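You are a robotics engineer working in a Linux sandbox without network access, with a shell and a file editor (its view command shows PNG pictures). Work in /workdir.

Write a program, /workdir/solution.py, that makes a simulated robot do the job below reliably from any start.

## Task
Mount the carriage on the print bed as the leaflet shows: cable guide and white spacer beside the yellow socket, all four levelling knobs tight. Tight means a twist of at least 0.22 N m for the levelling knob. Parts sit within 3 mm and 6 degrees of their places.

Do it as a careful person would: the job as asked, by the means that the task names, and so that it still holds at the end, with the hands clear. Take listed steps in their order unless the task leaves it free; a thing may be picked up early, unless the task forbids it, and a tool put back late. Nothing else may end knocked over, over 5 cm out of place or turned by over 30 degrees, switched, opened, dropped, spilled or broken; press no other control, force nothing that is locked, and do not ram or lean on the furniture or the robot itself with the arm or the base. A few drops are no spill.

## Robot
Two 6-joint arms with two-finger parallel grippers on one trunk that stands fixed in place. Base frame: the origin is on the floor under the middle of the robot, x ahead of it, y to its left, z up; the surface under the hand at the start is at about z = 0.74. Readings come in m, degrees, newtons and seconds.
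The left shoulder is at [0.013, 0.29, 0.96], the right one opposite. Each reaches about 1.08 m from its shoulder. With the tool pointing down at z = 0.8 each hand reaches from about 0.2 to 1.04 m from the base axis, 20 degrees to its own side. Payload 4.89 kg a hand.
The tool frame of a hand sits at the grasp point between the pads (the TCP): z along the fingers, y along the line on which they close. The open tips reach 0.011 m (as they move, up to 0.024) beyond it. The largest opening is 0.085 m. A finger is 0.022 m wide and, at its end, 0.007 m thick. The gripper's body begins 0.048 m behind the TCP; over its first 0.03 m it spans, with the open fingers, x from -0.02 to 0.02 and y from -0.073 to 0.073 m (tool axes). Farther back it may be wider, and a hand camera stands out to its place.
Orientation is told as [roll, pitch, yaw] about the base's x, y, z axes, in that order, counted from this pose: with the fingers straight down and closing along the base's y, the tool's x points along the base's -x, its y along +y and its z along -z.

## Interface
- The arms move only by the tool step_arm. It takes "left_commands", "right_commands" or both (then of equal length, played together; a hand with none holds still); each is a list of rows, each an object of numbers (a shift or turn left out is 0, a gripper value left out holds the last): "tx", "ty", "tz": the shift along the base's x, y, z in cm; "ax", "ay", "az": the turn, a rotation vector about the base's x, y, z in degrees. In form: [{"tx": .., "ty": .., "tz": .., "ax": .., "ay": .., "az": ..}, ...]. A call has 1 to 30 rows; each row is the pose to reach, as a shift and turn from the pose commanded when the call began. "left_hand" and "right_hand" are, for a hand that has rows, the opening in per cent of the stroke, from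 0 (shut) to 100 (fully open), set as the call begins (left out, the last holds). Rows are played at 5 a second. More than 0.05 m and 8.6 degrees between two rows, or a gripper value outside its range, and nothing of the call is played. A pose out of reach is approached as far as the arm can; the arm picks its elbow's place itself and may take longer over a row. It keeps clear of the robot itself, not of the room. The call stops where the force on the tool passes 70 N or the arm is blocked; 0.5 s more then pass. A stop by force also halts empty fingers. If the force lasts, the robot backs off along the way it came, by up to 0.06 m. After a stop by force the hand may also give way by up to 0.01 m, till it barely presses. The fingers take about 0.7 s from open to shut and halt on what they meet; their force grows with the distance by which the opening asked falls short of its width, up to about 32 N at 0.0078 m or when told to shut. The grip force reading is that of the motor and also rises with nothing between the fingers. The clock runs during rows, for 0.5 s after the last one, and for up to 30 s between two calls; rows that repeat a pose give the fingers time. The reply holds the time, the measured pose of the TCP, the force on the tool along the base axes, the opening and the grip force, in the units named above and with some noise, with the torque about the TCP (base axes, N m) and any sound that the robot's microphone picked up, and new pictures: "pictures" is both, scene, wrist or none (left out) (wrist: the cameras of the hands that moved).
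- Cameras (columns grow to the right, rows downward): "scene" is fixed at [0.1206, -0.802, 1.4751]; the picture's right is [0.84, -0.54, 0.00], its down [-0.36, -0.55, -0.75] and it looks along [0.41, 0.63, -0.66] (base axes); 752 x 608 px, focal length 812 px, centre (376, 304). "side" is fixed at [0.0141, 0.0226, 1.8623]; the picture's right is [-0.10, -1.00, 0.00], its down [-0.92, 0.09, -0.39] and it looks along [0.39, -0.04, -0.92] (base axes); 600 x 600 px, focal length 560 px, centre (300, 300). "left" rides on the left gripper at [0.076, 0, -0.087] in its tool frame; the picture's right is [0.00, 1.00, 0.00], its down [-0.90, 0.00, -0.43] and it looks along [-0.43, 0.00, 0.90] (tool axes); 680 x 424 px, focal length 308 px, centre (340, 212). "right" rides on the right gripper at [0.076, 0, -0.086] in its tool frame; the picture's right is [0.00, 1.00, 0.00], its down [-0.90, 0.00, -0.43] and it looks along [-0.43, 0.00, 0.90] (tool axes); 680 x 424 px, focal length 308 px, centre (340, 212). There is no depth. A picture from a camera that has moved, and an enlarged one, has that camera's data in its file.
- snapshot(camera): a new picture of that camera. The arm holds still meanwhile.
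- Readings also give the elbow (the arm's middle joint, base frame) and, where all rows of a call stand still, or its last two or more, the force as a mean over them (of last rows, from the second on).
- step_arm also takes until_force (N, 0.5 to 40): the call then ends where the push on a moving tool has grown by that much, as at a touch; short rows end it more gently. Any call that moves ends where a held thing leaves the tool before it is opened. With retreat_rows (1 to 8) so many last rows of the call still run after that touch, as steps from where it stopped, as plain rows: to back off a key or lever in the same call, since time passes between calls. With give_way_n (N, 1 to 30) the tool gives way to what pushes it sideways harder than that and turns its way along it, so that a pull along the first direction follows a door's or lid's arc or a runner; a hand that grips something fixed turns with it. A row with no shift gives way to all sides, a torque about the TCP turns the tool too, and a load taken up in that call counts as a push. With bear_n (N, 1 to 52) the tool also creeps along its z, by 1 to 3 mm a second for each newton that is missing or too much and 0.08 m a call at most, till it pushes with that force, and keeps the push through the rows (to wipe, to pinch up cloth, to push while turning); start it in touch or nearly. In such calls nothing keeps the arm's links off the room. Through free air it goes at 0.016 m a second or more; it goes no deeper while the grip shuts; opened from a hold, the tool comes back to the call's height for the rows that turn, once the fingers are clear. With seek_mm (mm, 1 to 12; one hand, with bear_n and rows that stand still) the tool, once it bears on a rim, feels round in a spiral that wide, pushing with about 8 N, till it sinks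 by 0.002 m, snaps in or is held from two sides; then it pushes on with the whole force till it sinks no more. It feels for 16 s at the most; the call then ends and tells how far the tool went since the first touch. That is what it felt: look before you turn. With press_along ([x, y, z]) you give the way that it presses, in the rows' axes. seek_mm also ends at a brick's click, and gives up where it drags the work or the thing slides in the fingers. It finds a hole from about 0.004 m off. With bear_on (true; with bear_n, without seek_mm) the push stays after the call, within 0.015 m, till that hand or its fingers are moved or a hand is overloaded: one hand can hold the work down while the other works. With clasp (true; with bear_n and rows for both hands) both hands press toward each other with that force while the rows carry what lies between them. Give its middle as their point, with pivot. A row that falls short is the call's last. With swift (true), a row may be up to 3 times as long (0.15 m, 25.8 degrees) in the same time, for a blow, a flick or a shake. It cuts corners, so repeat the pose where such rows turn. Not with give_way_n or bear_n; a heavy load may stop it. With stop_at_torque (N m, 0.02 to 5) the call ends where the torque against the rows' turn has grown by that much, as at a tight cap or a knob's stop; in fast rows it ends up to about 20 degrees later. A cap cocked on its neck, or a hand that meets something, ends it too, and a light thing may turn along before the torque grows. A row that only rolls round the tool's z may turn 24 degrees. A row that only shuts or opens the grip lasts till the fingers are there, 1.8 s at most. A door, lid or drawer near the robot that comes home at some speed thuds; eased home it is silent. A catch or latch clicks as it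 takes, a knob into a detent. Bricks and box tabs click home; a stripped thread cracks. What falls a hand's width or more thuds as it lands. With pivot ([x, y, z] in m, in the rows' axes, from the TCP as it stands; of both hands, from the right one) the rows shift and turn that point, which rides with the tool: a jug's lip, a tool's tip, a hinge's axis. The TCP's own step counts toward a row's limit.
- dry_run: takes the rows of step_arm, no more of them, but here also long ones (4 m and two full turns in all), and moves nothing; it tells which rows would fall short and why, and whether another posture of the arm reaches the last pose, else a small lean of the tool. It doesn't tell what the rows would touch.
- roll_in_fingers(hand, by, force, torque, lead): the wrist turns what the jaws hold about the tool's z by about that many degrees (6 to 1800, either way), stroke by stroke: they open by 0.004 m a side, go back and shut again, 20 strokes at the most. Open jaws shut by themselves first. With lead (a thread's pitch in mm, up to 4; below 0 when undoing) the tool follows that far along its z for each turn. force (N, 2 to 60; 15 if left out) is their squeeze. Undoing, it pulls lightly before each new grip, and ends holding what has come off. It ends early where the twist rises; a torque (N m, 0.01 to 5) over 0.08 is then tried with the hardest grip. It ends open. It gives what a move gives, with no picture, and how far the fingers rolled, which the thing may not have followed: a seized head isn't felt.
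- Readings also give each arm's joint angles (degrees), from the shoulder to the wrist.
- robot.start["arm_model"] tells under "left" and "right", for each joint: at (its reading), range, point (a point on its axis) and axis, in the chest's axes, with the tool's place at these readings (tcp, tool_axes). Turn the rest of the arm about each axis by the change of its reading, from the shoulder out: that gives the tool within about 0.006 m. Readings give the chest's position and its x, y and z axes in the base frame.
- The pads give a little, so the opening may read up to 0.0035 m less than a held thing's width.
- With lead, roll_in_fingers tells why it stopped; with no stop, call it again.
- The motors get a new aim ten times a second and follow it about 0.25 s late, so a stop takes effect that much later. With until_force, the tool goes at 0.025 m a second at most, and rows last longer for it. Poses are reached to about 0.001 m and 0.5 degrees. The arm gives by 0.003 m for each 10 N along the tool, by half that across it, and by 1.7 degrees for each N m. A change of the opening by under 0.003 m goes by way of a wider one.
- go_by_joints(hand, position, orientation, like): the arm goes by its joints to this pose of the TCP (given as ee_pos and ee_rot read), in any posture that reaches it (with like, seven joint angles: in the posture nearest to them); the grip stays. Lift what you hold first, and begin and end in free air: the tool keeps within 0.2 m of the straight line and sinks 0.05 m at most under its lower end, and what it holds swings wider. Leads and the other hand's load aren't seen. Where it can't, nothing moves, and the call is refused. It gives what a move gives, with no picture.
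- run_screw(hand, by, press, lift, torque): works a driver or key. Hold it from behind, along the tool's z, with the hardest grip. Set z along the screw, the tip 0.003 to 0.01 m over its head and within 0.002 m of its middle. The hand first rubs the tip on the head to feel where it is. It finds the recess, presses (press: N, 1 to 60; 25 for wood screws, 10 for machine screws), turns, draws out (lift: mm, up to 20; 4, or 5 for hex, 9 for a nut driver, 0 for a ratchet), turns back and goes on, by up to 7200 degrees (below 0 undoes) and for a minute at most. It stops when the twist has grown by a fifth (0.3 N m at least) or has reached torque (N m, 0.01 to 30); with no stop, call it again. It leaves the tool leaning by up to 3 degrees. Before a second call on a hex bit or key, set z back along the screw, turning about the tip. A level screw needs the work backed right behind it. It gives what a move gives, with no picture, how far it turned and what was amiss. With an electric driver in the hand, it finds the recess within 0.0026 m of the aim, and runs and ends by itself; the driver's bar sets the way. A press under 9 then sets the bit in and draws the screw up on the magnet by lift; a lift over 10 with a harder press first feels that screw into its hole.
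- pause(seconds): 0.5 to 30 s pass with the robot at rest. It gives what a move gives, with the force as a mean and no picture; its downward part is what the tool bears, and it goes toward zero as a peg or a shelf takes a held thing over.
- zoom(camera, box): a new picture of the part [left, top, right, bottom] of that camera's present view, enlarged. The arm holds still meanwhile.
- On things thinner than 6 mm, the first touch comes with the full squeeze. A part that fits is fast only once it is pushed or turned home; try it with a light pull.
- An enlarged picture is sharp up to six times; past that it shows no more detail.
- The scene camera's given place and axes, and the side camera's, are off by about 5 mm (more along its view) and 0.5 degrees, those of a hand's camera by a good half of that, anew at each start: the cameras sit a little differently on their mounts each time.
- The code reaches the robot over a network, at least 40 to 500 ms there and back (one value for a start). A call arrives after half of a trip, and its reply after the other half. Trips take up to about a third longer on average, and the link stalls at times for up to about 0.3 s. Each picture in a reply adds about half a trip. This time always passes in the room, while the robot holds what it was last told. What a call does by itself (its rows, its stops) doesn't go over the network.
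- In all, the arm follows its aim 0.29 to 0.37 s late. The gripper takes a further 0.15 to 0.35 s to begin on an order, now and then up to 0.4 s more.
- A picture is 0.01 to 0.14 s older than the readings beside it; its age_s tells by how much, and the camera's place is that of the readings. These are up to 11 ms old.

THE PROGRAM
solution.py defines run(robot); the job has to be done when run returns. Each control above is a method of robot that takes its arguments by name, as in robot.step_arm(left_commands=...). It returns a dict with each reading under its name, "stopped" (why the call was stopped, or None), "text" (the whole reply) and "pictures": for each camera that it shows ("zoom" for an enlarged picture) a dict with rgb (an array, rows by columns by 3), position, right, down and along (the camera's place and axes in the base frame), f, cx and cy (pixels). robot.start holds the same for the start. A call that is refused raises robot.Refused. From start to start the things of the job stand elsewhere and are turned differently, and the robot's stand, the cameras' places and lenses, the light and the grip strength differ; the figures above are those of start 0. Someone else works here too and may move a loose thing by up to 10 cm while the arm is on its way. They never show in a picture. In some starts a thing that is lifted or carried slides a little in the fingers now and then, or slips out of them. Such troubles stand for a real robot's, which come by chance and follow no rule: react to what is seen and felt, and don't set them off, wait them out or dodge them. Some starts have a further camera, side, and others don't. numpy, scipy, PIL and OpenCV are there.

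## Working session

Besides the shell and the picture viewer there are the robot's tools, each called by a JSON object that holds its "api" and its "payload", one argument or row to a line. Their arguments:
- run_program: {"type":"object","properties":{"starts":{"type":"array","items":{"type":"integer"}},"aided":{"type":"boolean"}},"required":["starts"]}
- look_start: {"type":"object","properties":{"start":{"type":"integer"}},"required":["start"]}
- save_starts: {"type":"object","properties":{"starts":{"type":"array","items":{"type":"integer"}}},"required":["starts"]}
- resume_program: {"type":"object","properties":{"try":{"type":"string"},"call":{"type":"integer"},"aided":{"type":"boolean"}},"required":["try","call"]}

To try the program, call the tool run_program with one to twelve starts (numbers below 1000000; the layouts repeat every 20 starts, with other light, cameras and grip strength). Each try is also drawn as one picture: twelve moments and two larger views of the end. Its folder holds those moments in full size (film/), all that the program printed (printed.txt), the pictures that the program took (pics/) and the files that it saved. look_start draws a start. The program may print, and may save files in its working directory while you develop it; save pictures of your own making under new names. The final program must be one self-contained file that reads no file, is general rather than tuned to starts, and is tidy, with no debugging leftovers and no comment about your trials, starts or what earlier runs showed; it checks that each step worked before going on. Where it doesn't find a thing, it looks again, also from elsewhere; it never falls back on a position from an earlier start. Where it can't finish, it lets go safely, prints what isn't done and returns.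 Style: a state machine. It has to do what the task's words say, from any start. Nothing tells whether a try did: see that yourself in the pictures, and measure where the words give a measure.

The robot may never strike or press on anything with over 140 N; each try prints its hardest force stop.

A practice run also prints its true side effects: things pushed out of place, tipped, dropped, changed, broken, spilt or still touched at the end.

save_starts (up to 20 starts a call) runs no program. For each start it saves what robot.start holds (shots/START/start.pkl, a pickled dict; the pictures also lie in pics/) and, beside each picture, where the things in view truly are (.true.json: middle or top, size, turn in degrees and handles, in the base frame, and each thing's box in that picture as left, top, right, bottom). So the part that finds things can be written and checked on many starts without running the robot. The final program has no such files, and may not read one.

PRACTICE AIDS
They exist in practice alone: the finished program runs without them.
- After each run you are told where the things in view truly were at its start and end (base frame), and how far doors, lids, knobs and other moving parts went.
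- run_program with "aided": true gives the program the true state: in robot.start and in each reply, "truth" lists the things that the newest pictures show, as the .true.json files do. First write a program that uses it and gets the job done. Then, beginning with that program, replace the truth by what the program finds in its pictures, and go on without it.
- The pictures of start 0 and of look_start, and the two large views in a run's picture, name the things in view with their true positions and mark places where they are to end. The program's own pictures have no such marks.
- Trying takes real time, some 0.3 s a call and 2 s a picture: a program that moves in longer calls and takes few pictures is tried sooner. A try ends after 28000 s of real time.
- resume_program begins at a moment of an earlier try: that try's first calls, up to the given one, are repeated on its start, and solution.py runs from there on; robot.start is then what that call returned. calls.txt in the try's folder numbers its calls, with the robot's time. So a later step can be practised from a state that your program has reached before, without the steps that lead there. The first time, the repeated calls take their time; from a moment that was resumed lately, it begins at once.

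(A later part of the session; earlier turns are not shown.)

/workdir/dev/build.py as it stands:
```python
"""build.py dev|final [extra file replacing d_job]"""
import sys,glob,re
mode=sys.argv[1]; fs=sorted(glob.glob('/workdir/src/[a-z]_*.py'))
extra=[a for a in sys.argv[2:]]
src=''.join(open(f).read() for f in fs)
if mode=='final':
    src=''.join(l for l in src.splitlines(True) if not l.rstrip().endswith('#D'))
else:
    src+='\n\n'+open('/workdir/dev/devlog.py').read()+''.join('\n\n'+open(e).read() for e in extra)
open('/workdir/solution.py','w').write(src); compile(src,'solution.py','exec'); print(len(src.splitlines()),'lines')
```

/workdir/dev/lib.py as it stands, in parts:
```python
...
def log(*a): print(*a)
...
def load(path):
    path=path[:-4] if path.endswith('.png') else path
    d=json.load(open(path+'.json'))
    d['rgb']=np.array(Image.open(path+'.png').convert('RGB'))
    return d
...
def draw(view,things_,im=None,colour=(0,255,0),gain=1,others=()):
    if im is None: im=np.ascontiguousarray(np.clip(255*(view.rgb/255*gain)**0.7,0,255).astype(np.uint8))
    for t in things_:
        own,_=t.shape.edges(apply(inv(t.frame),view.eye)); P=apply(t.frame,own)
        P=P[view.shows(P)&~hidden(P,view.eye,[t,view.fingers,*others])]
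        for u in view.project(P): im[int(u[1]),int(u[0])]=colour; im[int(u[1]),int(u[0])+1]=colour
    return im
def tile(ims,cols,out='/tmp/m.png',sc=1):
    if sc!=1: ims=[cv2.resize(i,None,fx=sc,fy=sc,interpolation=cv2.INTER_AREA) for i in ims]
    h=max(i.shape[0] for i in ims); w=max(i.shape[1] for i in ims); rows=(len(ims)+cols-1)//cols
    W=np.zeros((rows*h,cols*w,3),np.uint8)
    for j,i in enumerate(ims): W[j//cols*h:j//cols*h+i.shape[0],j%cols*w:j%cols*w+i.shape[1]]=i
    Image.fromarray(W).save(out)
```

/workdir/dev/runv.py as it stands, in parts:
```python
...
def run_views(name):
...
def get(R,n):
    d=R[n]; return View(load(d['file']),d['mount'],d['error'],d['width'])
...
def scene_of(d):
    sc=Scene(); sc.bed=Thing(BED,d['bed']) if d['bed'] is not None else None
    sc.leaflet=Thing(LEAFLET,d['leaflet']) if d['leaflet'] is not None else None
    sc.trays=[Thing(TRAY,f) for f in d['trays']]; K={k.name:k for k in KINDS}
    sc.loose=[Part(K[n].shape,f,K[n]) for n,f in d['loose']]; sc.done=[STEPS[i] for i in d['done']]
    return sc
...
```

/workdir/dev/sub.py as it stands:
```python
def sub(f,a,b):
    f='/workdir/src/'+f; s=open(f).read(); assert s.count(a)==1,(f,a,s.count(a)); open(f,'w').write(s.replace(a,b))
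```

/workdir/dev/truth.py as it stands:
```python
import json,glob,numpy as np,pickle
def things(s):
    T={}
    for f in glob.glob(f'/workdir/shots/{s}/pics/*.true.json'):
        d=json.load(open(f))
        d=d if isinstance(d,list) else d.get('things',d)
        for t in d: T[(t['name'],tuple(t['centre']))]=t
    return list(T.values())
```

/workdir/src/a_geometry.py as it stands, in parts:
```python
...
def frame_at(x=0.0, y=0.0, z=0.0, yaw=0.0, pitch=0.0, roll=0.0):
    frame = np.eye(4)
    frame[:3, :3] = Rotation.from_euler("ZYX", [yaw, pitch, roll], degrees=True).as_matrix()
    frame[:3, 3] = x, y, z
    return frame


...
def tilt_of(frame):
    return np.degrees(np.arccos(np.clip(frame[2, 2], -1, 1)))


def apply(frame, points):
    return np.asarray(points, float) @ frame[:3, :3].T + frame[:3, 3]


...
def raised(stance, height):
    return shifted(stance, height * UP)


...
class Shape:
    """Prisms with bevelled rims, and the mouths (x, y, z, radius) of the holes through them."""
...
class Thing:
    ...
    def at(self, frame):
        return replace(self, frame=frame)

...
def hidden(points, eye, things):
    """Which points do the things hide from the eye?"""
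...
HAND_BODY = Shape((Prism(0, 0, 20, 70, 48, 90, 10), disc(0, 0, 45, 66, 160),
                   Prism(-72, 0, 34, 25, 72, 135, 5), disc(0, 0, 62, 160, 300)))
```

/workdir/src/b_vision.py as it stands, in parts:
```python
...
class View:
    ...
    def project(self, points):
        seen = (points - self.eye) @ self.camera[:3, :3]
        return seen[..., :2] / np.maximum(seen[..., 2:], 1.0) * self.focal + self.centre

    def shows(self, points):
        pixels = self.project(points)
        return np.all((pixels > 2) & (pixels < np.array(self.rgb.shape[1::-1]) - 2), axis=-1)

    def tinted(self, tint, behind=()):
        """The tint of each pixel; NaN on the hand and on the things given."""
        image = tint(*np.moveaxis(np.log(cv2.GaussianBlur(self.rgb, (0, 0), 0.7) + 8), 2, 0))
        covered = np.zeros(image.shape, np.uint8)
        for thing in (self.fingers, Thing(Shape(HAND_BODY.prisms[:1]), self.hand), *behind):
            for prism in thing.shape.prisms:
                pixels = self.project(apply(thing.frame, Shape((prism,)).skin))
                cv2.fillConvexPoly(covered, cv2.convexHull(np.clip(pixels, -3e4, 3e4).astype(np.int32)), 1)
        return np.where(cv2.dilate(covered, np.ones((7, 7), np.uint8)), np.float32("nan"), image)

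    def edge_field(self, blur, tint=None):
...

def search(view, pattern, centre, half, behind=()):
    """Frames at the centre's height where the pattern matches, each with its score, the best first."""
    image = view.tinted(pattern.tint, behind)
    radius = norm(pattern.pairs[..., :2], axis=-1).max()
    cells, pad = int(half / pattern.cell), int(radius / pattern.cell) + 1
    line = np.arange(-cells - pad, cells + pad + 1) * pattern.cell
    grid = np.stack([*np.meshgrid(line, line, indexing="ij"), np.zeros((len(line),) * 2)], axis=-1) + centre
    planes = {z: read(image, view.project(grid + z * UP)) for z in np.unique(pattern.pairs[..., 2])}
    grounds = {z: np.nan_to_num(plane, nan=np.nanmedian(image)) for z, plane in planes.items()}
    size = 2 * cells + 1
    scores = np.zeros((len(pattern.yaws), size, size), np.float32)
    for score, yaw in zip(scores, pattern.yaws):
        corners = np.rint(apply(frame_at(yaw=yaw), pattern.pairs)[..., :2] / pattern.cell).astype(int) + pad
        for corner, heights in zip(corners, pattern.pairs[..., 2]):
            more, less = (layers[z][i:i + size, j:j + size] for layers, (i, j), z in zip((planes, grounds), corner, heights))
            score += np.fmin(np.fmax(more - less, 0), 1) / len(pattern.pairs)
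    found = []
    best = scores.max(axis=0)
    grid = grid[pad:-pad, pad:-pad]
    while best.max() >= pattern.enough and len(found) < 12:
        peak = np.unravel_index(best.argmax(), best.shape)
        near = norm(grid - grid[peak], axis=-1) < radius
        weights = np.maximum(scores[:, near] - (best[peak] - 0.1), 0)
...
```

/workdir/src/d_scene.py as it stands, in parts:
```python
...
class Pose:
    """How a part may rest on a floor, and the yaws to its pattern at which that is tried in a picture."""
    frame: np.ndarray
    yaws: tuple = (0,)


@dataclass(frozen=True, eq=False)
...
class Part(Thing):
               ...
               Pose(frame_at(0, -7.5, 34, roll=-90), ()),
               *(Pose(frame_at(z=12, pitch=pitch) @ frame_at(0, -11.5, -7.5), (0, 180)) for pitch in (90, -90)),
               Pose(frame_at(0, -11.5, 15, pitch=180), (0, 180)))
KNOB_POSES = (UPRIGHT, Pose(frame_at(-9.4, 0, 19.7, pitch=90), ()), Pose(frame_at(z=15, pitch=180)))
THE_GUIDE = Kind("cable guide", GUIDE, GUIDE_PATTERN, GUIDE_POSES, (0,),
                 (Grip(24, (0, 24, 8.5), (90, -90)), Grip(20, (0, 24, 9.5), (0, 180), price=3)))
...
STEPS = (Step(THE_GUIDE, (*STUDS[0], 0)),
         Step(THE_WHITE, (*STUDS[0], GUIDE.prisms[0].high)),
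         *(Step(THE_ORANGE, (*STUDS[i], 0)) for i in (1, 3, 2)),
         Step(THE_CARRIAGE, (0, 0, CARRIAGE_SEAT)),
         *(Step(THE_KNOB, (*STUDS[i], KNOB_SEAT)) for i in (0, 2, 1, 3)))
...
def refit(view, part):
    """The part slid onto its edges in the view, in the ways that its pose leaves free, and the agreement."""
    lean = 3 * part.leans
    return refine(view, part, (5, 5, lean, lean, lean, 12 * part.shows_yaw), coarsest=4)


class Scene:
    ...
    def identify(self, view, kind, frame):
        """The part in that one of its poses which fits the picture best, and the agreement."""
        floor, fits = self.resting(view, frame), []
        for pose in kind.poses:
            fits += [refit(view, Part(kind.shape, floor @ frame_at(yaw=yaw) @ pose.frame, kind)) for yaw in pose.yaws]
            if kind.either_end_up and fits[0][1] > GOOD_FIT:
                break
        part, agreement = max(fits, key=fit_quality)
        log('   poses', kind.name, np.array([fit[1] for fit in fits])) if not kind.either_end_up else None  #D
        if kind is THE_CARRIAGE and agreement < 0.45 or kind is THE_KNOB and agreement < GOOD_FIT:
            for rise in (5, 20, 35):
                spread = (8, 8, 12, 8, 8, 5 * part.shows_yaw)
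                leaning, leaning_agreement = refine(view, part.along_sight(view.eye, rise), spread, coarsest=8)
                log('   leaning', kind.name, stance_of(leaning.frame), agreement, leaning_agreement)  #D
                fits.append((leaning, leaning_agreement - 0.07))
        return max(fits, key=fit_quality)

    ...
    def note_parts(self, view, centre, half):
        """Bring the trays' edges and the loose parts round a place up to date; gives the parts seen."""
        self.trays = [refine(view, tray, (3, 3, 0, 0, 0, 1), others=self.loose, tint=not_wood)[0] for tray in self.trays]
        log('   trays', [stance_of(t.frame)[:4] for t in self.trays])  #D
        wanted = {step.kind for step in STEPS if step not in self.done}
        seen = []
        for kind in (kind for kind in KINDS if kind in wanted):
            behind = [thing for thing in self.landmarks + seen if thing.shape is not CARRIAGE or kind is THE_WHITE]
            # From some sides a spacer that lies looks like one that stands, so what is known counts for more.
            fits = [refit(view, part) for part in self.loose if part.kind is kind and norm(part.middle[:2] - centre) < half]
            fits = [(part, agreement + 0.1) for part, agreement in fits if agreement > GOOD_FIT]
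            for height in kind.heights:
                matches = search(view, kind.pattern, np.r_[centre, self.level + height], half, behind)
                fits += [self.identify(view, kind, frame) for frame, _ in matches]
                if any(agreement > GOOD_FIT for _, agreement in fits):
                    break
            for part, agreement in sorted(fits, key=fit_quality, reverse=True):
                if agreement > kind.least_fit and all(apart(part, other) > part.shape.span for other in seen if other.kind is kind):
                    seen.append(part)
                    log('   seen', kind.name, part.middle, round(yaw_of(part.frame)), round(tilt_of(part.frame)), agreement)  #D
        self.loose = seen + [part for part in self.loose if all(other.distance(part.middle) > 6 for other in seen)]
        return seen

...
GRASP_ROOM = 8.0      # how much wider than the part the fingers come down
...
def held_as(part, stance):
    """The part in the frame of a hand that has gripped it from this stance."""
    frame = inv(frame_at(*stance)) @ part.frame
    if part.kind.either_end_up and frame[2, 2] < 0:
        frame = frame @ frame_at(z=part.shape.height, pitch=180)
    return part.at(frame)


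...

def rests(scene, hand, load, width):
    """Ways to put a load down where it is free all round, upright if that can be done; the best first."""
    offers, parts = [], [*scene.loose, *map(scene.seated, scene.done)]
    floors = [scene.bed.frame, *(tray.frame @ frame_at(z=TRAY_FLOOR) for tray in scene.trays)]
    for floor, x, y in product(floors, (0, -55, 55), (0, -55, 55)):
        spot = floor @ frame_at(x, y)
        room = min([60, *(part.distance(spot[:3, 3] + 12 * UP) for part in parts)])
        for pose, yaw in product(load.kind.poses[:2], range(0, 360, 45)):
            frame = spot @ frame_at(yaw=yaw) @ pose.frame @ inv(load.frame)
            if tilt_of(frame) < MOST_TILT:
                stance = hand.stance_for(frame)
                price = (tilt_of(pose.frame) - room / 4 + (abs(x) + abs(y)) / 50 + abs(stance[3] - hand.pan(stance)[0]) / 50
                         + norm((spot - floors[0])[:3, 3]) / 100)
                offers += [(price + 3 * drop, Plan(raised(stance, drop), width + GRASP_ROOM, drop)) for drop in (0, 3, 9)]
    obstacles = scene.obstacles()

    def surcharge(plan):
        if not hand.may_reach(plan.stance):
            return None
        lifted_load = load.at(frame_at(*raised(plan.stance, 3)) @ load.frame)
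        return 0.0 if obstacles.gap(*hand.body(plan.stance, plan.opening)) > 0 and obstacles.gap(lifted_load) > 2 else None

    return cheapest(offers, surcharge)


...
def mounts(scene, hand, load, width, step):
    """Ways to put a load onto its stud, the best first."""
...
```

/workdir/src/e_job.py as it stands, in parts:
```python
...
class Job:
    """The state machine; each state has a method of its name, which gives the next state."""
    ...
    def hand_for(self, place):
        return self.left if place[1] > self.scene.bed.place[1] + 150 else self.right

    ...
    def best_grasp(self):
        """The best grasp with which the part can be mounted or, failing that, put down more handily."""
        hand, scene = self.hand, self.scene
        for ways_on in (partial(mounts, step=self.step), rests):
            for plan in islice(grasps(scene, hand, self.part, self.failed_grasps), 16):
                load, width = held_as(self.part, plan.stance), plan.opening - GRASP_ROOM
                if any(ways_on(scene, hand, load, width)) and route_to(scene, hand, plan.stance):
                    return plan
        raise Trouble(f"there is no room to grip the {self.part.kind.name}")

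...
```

View /tmp/m.png

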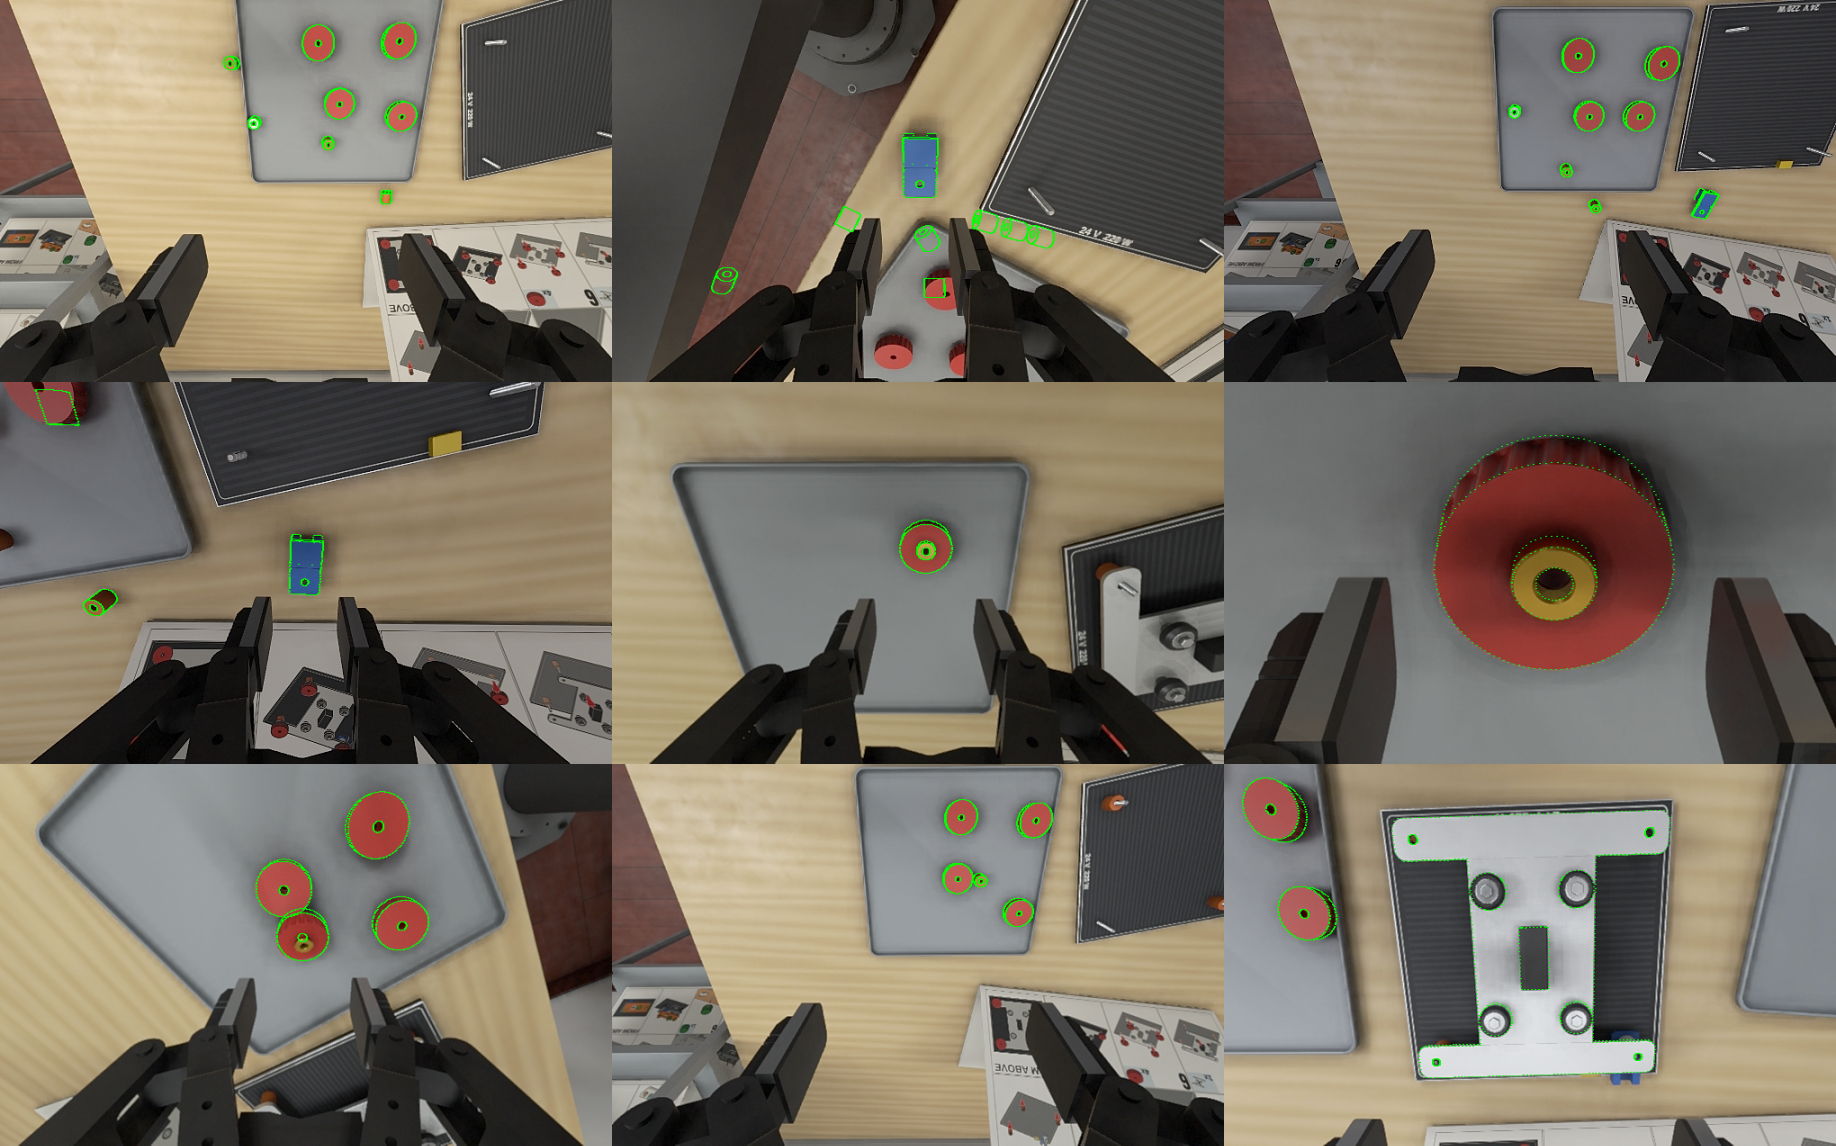

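```bash
cd /workdir; cat > /tmp/e4.py <<'EOF'
from sub import sub
sub('b_vision.py','''    def tinted(self, tint, behind=()):
        """The tint of each pixel; NaN on the hand and on the things given."""
        image = tint(*np.moveaxis(np.log(cv2.GaussianBlur(self.rgb, (0, 0), 0.7) + 8), 2, 0))
        covered = np.zeros(image.shape, np.uint8)
        for thing in (self.fingers, Thing(Shape(HAND_BODY.prisms[:1]), self.hand), *behind):
            for prism in thing.shape.prisms:
                pixels = self.project(apply(thing.frame, Shape((prism,)).skin))
                cv2.fillConvexPoly(covered, cv2.convexHull(np.clip(pixels, -3e4, 3e4).astype(np.int32)), 1)
        return np.where(cv2.dilate(covered, np.ones((7, 7), np.uint8)), np.float32("nan"), image)
''','''    def covered_by(self, things):
        mask = np.zeros(self.rgb.shape[:2], np.uint8)
        for thing in things:
            for prism in thing.shape.prisms:
                pixels = self.project(apply(thing.frame, Shape((prism,)).skin))
                cv2.fillConvexPoly(mask, cv2.convexHull(np.clip(pixels, -3e4, 3e4).astype(np.int32)), 1)
        return cv2.dilate(mask, np.ones((7, 7), np.uint8)) > 0

    def tinted(self, tint, known=()):
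        """The tint of each pixel, with the known things painted out and NaN on the hand."""
        image = tint(*np.moveaxis(np.log(cv2.GaussianBlur(self.rgb, (0, 0), 0.7) + 8), 2, 0))
        image[self.covered_by(known)] = np.median(image)
        image[self.covered_by([self.fingers, Thing(Shape(HAND_BODY.prisms[:1]), self.hand)])] = np.nan
        return image
''')
sub('b_vision.py','def search(view, pattern, centre, half, behind=()):','def search(view, pattern, centre, half, known=()):')
sub('b_vision.py','view.tinted(pattern.tint, behind)','view.tinted(pattern.tint, known)')
sub('b_vision.py','''    grounds = {z: np.nan_to_num(plane, nan=np.nanmedian(image)) for z, plane in planes.items()}
''','')
sub('b_vision.py','''more, less = (layers[z][i:i + size, j:j + size] for layers, (i, j), z in zip((planes, grounds), corner, heights))''','''more, less = (planes[z][i:i + size, j:j + size] for (i, j), z in zip(corner, heights))''')
sub('d_scene.py','behind = [thing for','known = [thing for')
sub('d_scene.py','half, behind)','half, known)')
EOF
dev/py /tmp/e4.py
cat > dev/regress.py <<'EOF'
"""note_parts on the SURVEY/APPROACH pictures of aided runs; prints false and missed things"""
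from runv import *
import lib,re
lib.log=lambda *a:None
NAMES={'levelling knob':'levelling knob','orange spacer':'tall spacer','white spacer':'short spacer','cable guide':'cable guide','carriage':'bed carriage'}
for name in sys.argv[1:]:
    R=run_views(name); st=None; pics=[]
    for l in open(f'/workdir/runs/{name}/log.txt'):
        w=l.split()
        if len(w)>2 and w[1]=='STATE': st=w[2]
        if len(w)>2 and w[1]=='PIC' and st in('SURVEY','APPROACH'): pics.append((int(w[2]),st))
    for n,st in pics:
        if n not in R: continue
        d=R[n]; v=get(R,n)
        if v.rgb.shape[1]!=680 or abs(v.focal-308)>40 or not d['truth']: continue
        sc=scene_of(d); sc.loose=[]; t=time.time()
        half=330 if st=='SURVEY' else 130
        c=d['stance'][:2]
        seen=sc.note_parts(v,c,half); out=[]
        for p in seen:
            mid=apply(p.frame,[0,11.5,7.5]) if p.kind is THE_GUIDE else p.middle
            ts=[t_ for t_ in d['truth'] if t_['name']==NAMES[p.kind.name]]
            th=min(ts,key=lambda t:norm(1000*np.array(t['centre'])-mid),default=None)
            e=norm((1000*np.array(th['centre'])-mid)[:2]) if th else 999
            tl=th and abs(tilt_of(p.frame)-th['tilt'])
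            if e>3 or (tl>20 and not (p.kind.either_end_up and tl>160)): out.append(f"FALSE {p.kind.name} e={e:.0f} tilt {tilt_of(p.frame):.0f}/{th and th['tilt']} fit={refit(v,p)[1]:.2f}")
        wanted={NAMES[s.kind.name] for s in STEPS if s not in sc.done}
        for th in d['truth']:
            P=1000*np.array(th['centre'])
            if th['name'] in wanted and abs(P[:2]-c).max()<half-25 and P[2]<sc.level+40 and abs(apply(inv(sc.bed.frame),P)[:2]).max()>100:
                ring=P+np.array([[20,0,0],[-20,0,0],[0,20,0],[0,-20,0]])
                if v.shows(ring).all() and not hidden(ring,v.eye,[v.fingers]).any() and all(norm((p.middle-P)[:2])>14 for p in seen): out.append('missed '+th['name'])
        print(name,n,st,len(seen),f'{time.time()-t:.0f}s',*out,flush=True)
EOF
(dev/py dev/../regress.py 021_start1 021_start13 021_start14 021_start17 020_start2 > /tmp/r1.txt 2>&1 &) ; sleep 1; cat /tmp/r1.txt
```

```text
python3.13: can't open file '/workdir/dev/dev/../regress.py': [Errno 2] No such file or directory
```

```bash
cd /workdir; (dev/py regress.py 021_start1 021_start13 021_start14 021_start17 020_start2 > /tmp/r1.txt 2>&1 &)
cat > /tmp/t_plan.py <<'EOF'
from runv import *
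import lib
lib.log=lambda *a:None
def trace(h): pass
lib.trace=trace
class Rob:
    def __init__(s,n): s.start=pickle.load(open(f'/workdir/shots/{n}/start.pkl','rb'))
    def dry_run(s,**k): return dict(text='')
for name,n,lay in [('021_start1',20,1),('021_start1',21,1),('021_start13',20,13),('021_start17',119,17),('021_start14',56,14),('021_start4',63,4)]:
    R=run_views(name); d=R[n]; v=get(R,n); sc=scene_of(d); sc.loose=[]
    seen=sc.note_parts(v,d['stance'][:2],330 if d['stance'][2]>900 else 130)
    job=Job(Rob(lay)); job.scene=sc
    print('==',name,n)
    for p in seen:
        step=next(s for s in STEPS if s.kind is p.kind and s not in sc.done)
        job.part=p; job.hand=job.hand_for(p.place); hand=job.hand
        hand.stance=d['stance'].copy(); hand.frame=frame_at(*hand.stance); hand.width=85
        Job.step=property(lambda s:step)
        t=time.time(); out=[]
        try:
            for k in range(4):
                hand.load=None
                plan=job.best_grasp(); load=held_as(job.part,plan.stance); w=plan.opening-GRASP_ROOM
                out.append(f'grasp {plan.stance[3:].round()} tilt {tilt_of(load.frame):.0f}')
                m=next(mounts(sc,hand,load,w,step),None)
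                if m: out.append(f'mount {m.stance[3:].round()}'); break
                sc.loose.remove(job.part)
                r=next(rests(sc,hand,load,w))
                job.part=load.at(frame_at(*raised(r.stance,-r.drop))@load.frame); sc.loose.append(job.part)
                out.append(f'rest {r.stance.round()} drop {r.drop} part tilt {tilt_of(job.part.frame):.0f}')
        except Trouble as e: out.append(str(e))
        print(' ',p.kind.name,round(tilt_of(p.frame)),f'{time.time()-t:.1f}s',' | '.join(out))
EOF
dev/py /tmp/t_plan.py 2>&1 | cut -c1-420
```

```text
== 021_start1 20
  levelling knob 0 1.3s grasp [-0.  0.  0.] tilt 0 | mount [-1.  0.  0.]
  levelling knob 0 1.2s grasp [-0.  0.  0.] tilt 0 | mount [-1.  0.  0.]
  levelling knob 0 1.0s grasp [60.  0.  0.] tilt 0 | mount [-1.  0.  0.]
  levelling knob 0 0.8s grasp [0. 0. 0.] tilt 0 | mount [-1.  0.  0.]
  orange spacer 90 4.9s grasp [  2. -35.  -0.] tilt 55 | mount [-61.  55.  -0.]
  orange spacer 0 0.7s grasp [0. 0. 0.] tilt 0 | mount [-1.  0.  0.]
  orange spacer 0 1.3s grasp [90.  0.  0.] tilt 0 | mount [-1.  0.  0.]
  white spacer 0 11.4s grasp [90.  0.  0.] tilt 0 | mount [-1.  0.  0.]
== 021_start1 21
  cable guide 180 27.5s grasp [121. -30.   0.] tilt 150 | rest [406.  71. 768. 104.  60.   0.] drop 0 part tilt 90 | grasp [-76.  35.  -0.] tilt 55 | rest [419.  64. 775.  59.  35.  -0.] drop 0 part tilt 90 | grasp [59. 35. -0.] tilt 55 | rest [419.  64. 775.  59.  35.  -0.] drop 0 part tilt 90 | grasp [59. 35. -0.] tilt 55 | rest [419.  64. 775.  59.  35.   0.] drop 0 part tilt 90
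== 021_start13 20
  levelling knob 0 0.9s grasp [-0.  0.  0.] tilt 0 | mount [3. 0. 0.]
  levelling knob 0 0.8s grasp [-0.  0.  0.] tilt 0 | mount [3. 0. 0.]
  levelling knob 0 1.0s grasp [75.  0.  0.] tilt 0 | mount [3. 0. 0.]
  levelling knob 0 0.8s grasp [-0.  0.  0.] tilt 0 | mount [3. 0. 0.]
  cable guide 180 16.2s there is no room to grip the cable guide
  orange spacer 0 0.6s grasp [-0.  0.  0.] tilt 0 | mount [3. 0. 0.]
  orange spacer 0 0.7s grasp [0. 0. 0.] tilt 0 | mount [3. 0. 0.]
  white spacer 0 0.8s grasp [75.  0.  0.] tilt 0 | mount [3. 0. 0.]
== 021_start17 119
  levelling knob 180 28.0s grasp [-0. 35. -0.] tilt 145 | rest [364.  37. 788.  16. -55.   0.] drop 9 part tilt 90 | grasp [16. 35. -0.] tilt 55 | mount [ 16. -55.   0.]
== 021_start14 56
  levelling knob 0 0.7s grasp [0. 0. 0.] tilt 0 | mount [12.  0.  0.]
  levelling knob 0 0.8s grasp [75.  0.  0.] tilt 0 | mount [12.  0.  0.]
  levelling knob 0 0.8s grasp [45.  0.  0.] tilt 0 | mount [12.  0.  0.]
  levelling knob 0 0.8s grasp [75.  0.  0.] tilt 0 | mount [12.  0.  0.]
  orange spacer 0 1.0s grasp [-90.   0.   0.] tilt 0 | mount [-3.  0.  0.]
== 021_start4 63
  carriage 0 1.6s grasp [1. 0. 0.] tilt 0 | mount [ 1.  0. -0.]
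  levelling knob 0 2.6s grasp [60.  0.  0.] tilt 0 | mount [-89.   0.   0.]
  levelling knob 0 2.8s grasp [90.  0.  0.] tilt 0 | mount [-89.   0.   0.]
```

```bash
cd /workdir; cat > /tmp/e5.py <<'EOF'
from sub import sub
sub('d_scene.py','''def rests(scene, hand, load, width):
    """Ways to put a load down where it is free all round, upright if that can be done; the best first."""''','''def rests(scene, hand, load, width, upright=False):
    """Ways to put a load down where it is free all round, upright or on end; the best first."""''')
sub('d_scene.py','product(load.kind.poses[:2], range(0, 360, 45))','product(load.kind.poses[:1 if upright else 2], range(0, 360, 45))')
sub('e_job.py','(partial(mounts, step=self.step), rests):','(partial(mounts, step=self.step), partial(rests, upright=True), rests):')
EOF
dev/py /tmp/e5.py; sed -i "s/for name,n,lay in \[.*/for name,n,lay in [('021_start1',21,1),('021_start17',119,17)]:/" /tmp/t_plan.py; dev/py /tmp/t_plan.py 2>&1 | cut -c1-420; cat /tmp/r1.txt | cut -c1-200
```

```text
== 021_start1 21
  cable guide 180 15.9s grasp [121. -30.   0.] tilt 150 | rest [406.  71. 768. 104.  60.   0.] drop 0 part tilt 90 | grasp [104. -35.   0.] tilt 55 | rest [415.  57. 771.  59.  55.   0.] drop 3 part tilt 0 | grasp [59.  0.  0.] tilt 0 | mount [-76.   0.   0.]
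== 021_start17 119
  levelling knob 180 41.8s grasp [-0. 35. -0.] tilt 145 | rest [364.  37. 788.  16. -55.   0.] drop 9 part tilt 90 | grasp [16. 35. -0.] tilt 55 | mount [ 16. -55.   0.]
021_start1 11 SURVEY 9 14s FALSE orange spacer e=5 tilt 0/0 fit=0.24
021_start1 12 SURVEY 9 12s
021_start1 13 APPROACH 2 5s
021_start1 19 SURVEY 9 14s FALSE orange spacer e=5 tilt 0/0 fit=0.23
021_start1 20 SURVEY 8 11s
021_start1 21 APPROACH 1 4s
021_start1 26 SURVEY 9 14s FALSE orange spacer e=5 tilt 0/0 fit=0.24
021_start1 27 SURVEY 8 11s
021_start1 28 APPROACH 4 8s FALSE orange spacer e=160 tilt 90/0 fit=0.22 FALSE white spacer e=338 tilt 90/0 fit=0.32 FALSE white spacer e=372 tilt 90/0 fit=0.25
021_start1 33 SURVEY 9 11s FALSE orange spacer e=6 tilt 0/0 fit=0.23
021_start1 34 SURVEY 8 9s
021_start1 35 APPROACH 3 6s FALSE orange spacer e=160 tilt 90/0 fit=0.21 FALSE white spacer e=334 tilt 90/0 fit=0.31
021_start1 40 SURVEY 9 9s FALSE orange spacer e=5 tilt 0/0 fit=0.24
021_start1 41 SURVEY 8 8s
021_start1 42 APPROACH 3 6s FALSE orange spacer e=160 tilt 90/0 fit=0.21 FALSE white spacer e=341 tilt 90/0 fit=0.32
021_start1 47 SURVEY 9 8s FALSE orange spacer e=5 tilt 0/0 fit=0.24
021_start1 48 SURVEY 8 8s
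021_start1 49 APPROACH 2 4s FALSE white spacer e=339 tilt 90/0 fit=0.29
021_start1 54 SURVEY 9 11s
021_start1 55 SURVEY 8 10s
021_start1 56 APPROACH 2 6s FALSE orange spacer e=161 tilt 90/0 fit=0.22
021_start13 11 SURVEY 9 10s
021_start13 12 SURVEY 8 10s FALSE cable guide e=6 tilt 180/0 fit=0.39 missed cable guide
021_start13 13 APPROACH 1 4s
021_start13 19 SURVEY 8 8s
021_start13 20 SURVEY 8 8s
021_start13 21 APPROACH 1 3s
```

```bash
cd /workdir; cat > /tmp/t_id2.py <<'EOF'
from runv import *
ims=[]
for name,n,half in [('021_start13',12,330),('021_start13',11,330),('021_start1',28,130),('021_start1',11,330)]:
    R=run_views(name); d=R[n]; v=get(R,n); sc=scene_of(d); sc.loose=[]
    print('==',name,n,d['stance'])
    seen=sc.note_parts(v,d['stance'][:2],half)
    im=draw(v,seen); ims.append(im)
tile(ims,2,sc=1)
EOF
dev/py /tmp/t_id2.py 2>&1 | grep -v -e '   trays' -e knob | cut -c1-170; tail -n +28 /tmp/r1.txt
```

```text
== 021_start13 12 [ 377.3 -312.1 1060.1    0.2   -0.3   -0.3]
   poses cable guide [0.28 0.38 0.14 0.19 0.2  0.16 0.35 0.39]
   seen cable guide [ 489.32 -413.84  747.98] 74 180 0.3877605511300048
   seen orange spacer [ 522.98 -208.08  749.48] 0 0 0.40870216428952566
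   seen orange spacer [ 459.69 -258.95  749.48] 0 0 0.32944122348442
   seen white spacer [ 371.09 -337.04  747.98] 0 0 0.3692447548905313
== 021_start13 11 [ 377.7 -312.9 1060.1   -0.3   25.1    0.1]
   poses cable guide [0.29 0.41 0.16 0.19 0.19 0.18 0.38 0.39]
   seen cable guide [ 494.78 -416.22  747.98] -104 0 0.41107467312365814
   seen orange spacer [ 523.29 -207.76  749.48] 0 0 0.3957079908728818
   seen orange spacer [ 217.69 -286.2   749.48] 0 0 0.30249856764197475
   seen orange spacer [ 459.46 -258.52  749.48] 0 0 0.2935581651465099
   seen white spacer [ 370.85 -336.94  747.98] 0 0 0.39868932094800297
== 021_start1 28 [260.6 -56.6 855.8 -59.3  -0.1   0.1]
   poses cable guide [0.25 0.21 0.19 0.14 0.2  0.1  0.47 0.42]
   seen cable guide [275.83 -84.73 746.47] -149 180 0.46517029541369403
   seen orange spacer [ 341.76 -168.18  750.97] 29 90 0.23149050226818646
   seen white spacer [243.34 -83.34 746.97] 180 90 0.31670769062927173
   seen white spacer [243.23 -41.09 746.97] 0 90 0.25111515454308103
== 021_start1 11 [ 440.  -277.4 1060.1    0.2   25.    -0.2]
   poses cable guide [0.21 0.39 0.18 0.17 0.14 0.18 0.32 0.35]
   seen cable guide [ 339.09 -448.7   746.47] -77 0 0.39209739364658003
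   seen orange spacer [ 571.92 -148.73  746.97] 1 90 0.44234043688011604
   seen orange spacer [ 481.12 -245.7   747.97] 0 0 0.2677209905328996
   seen orange spacer [ 375.87 -369.19  747.97] 0 0 0.24214812140552852
   seen white spacer [ 450.9  -351.23  746.47] 0 0 0.3963297445288419
021_start13 26 SURVEY 8 8s
021_start13 27 SURVEY 8 7s
021_start13 28 APPROACH 1 3s
021_start13 33 SURVEY 8 8s
021_start13 34 SURVEY 8 9s
021_start13 35 APPROACH 1 4s
021_start13 40 SURVEY 8 8s
021_start13 41 SURVEY 8 8s
```

View /tmp/m.png

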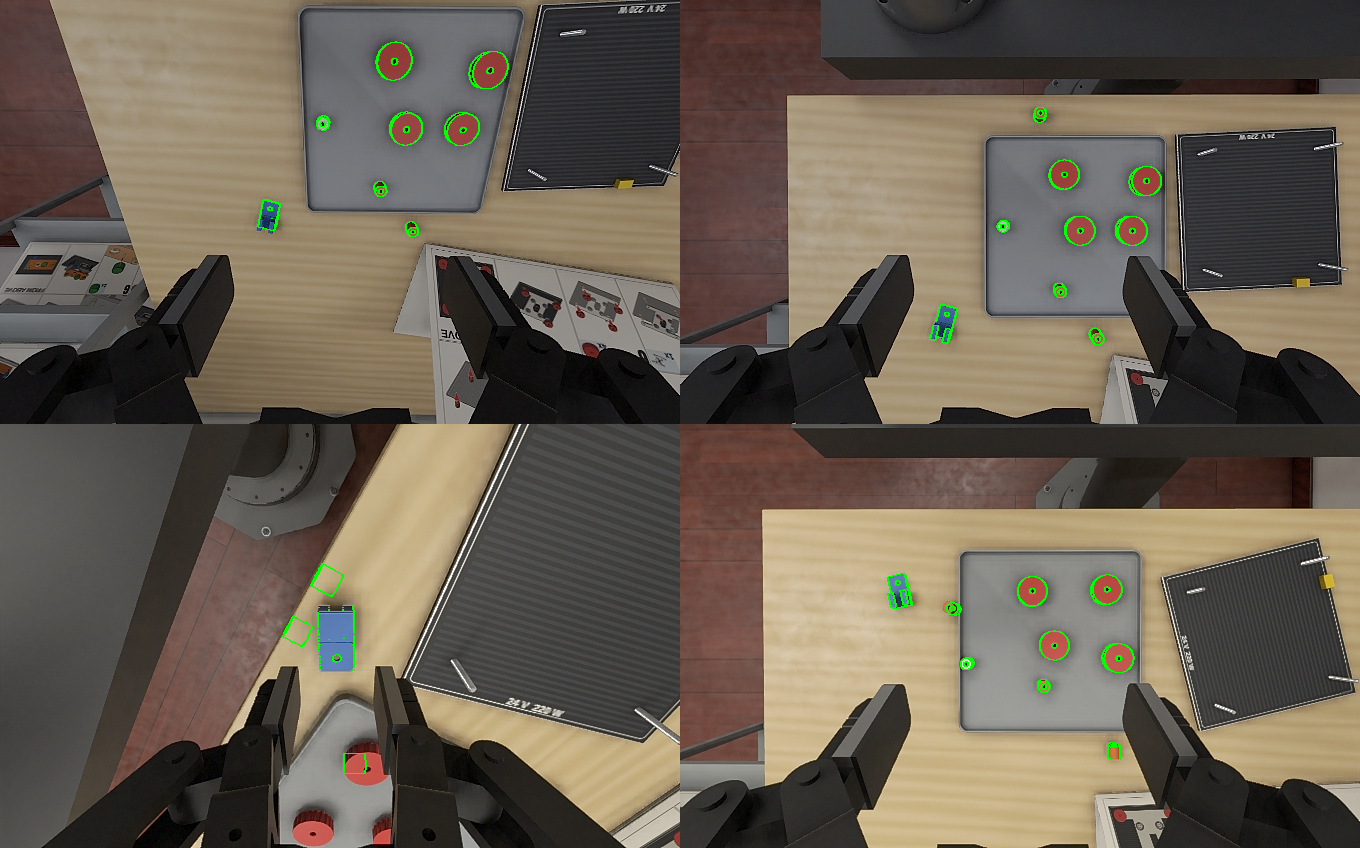

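```bash
cd /workdir; for k in 'orange spacer' 'white spacer' 'cable guide' 'levelling knob' 'carriage'; do echo "$k"; cat runs/01[3-9]*/log.txt runs/02*/log.txt | grep "  seen $k" | awk '{t=($(NF-1)>45)?"lying":"up"; b=int($NF*20)/20; c[t" "b]++} END{for(k in c) print k":"c[k]}' | sort | tr '\n' ' '; echo; done
```

```text
orange spacer
lying 0.15:5 lying 0.1:1 lying 0.25:3 lying 0.2:3 lying 0.3:15 lying 0.45:3 lying 0.55:1 lying 0.5:4 lying 0.6:6 up 0.15:27 up 0.1:47 up 0.25:88 up 0.2:25 up 0.35:28 up 0.3:102 up 0.45:56 up 0.4:26 up 0.55:20 up 0.5:49 up 0.65:2 up 0.6:17 up 0.7:1 up 0:44 
white spacer
lying 0.15:3 lying 0.2:1 lying 0.4:4 lying 0.5:1 up 0.15:1 up 0.25:12 up 0.2:1 up 0.35:22 up 0.3:8 up 0.45:35 up 0.4:19 up 0.55:12 up 0.5:20 up 0.65:2 up 0.6:3 up 0:8 
cable guide
lying 0.35:2 lying 0.3:2 lying 0.4:2 up 0.25:12 up 0.2:3 up 0.35:24 up 0.3:23 up 0.45:13 up 0.4:21 up 0.55:10 up 0.5:8 up 0.65:1 up 0.6:1 
levelling knob
up 0.35:5 up 0.3:7 up 0.45:250 up 0.4:14 up 0.55:252 up 0.5:381 up 0.65:17 up 0.6:175 up 0.7:1 up 0:184 
carriage
lying 0:7 up 0.35:5 up 0.3:2 up 0.45:25 up 0.4:8 up 0.55:62 up 0.5:18 up 0.65:10 up 0.6:52 up 0.7:1 
```

```bash
cd /workdir; cat > /tmp/e6.py <<'EOF'
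from sub import sub
sub('d_scene.py','''    """How a part may rest on a floor, and the yaws to its pattern at which that is tried in a picture."""
    frame: np.ndarray
    yaws: tuple = (0,)
''','''    """How a part may rest on a floor, and the yaws to its pattern at which that is tried in a picture."""
    frame: np.ndarray
    yaws: tuple = (0,)
    doubt: float = 0.0      # by how much it has to fit better than the upright pose
''')
sub('d_scene.py','frame_at(0, -11.5, -7.5), (0, 180)) for','frame_at(0, -11.5, -7.5), (0, 180), 0.06) for')
sub('d_scene.py','Pose(frame_at(0, -11.5, 15, pitch=180), (0, 180)))','Pose(frame_at(0, -11.5, 15, pitch=180), (0, 180), 0.06))')
sub('d_scene.py','Pose(frame_at(z=15, pitch=180)))','Pose(frame_at(z=15, pitch=180), doubt=0.02))')
sub('d_scene.py','''            fits += [refit(view, Part(kind.shape, floor @ frame_at(yaw=yaw) @ pose.frame, kind)) for yaw in pose.yaws]
''','''            for yaw in pose.yaws:
                part, agreement = refit(view, Part(kind.shape, floor @ frame_at(yaw=yaw) @ pose.frame, kind))
                fits.append((part, agreement - pose.doubt))
''')
sub('d_scene.py','[(part, agreement + 0.1) for','[(part, agreement + 0.1 * kind.either_end_up) for')
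EOF
dev/py /tmp/e6.py; python dev/build.py dev; tail -n +36 /tmp/r1.txt | cut -c1-200
```

```text
1643 lines
021_start13 42 APPROACH 1 3s
021_start13 47 SURVEY 8 7s
021_start13 48 SURVEY 8 7s
021_start13 49 APPROACH 1 3s
021_start13 54 SURVEY 8 7s
021_start13 55 SURVEY 8 8s
```

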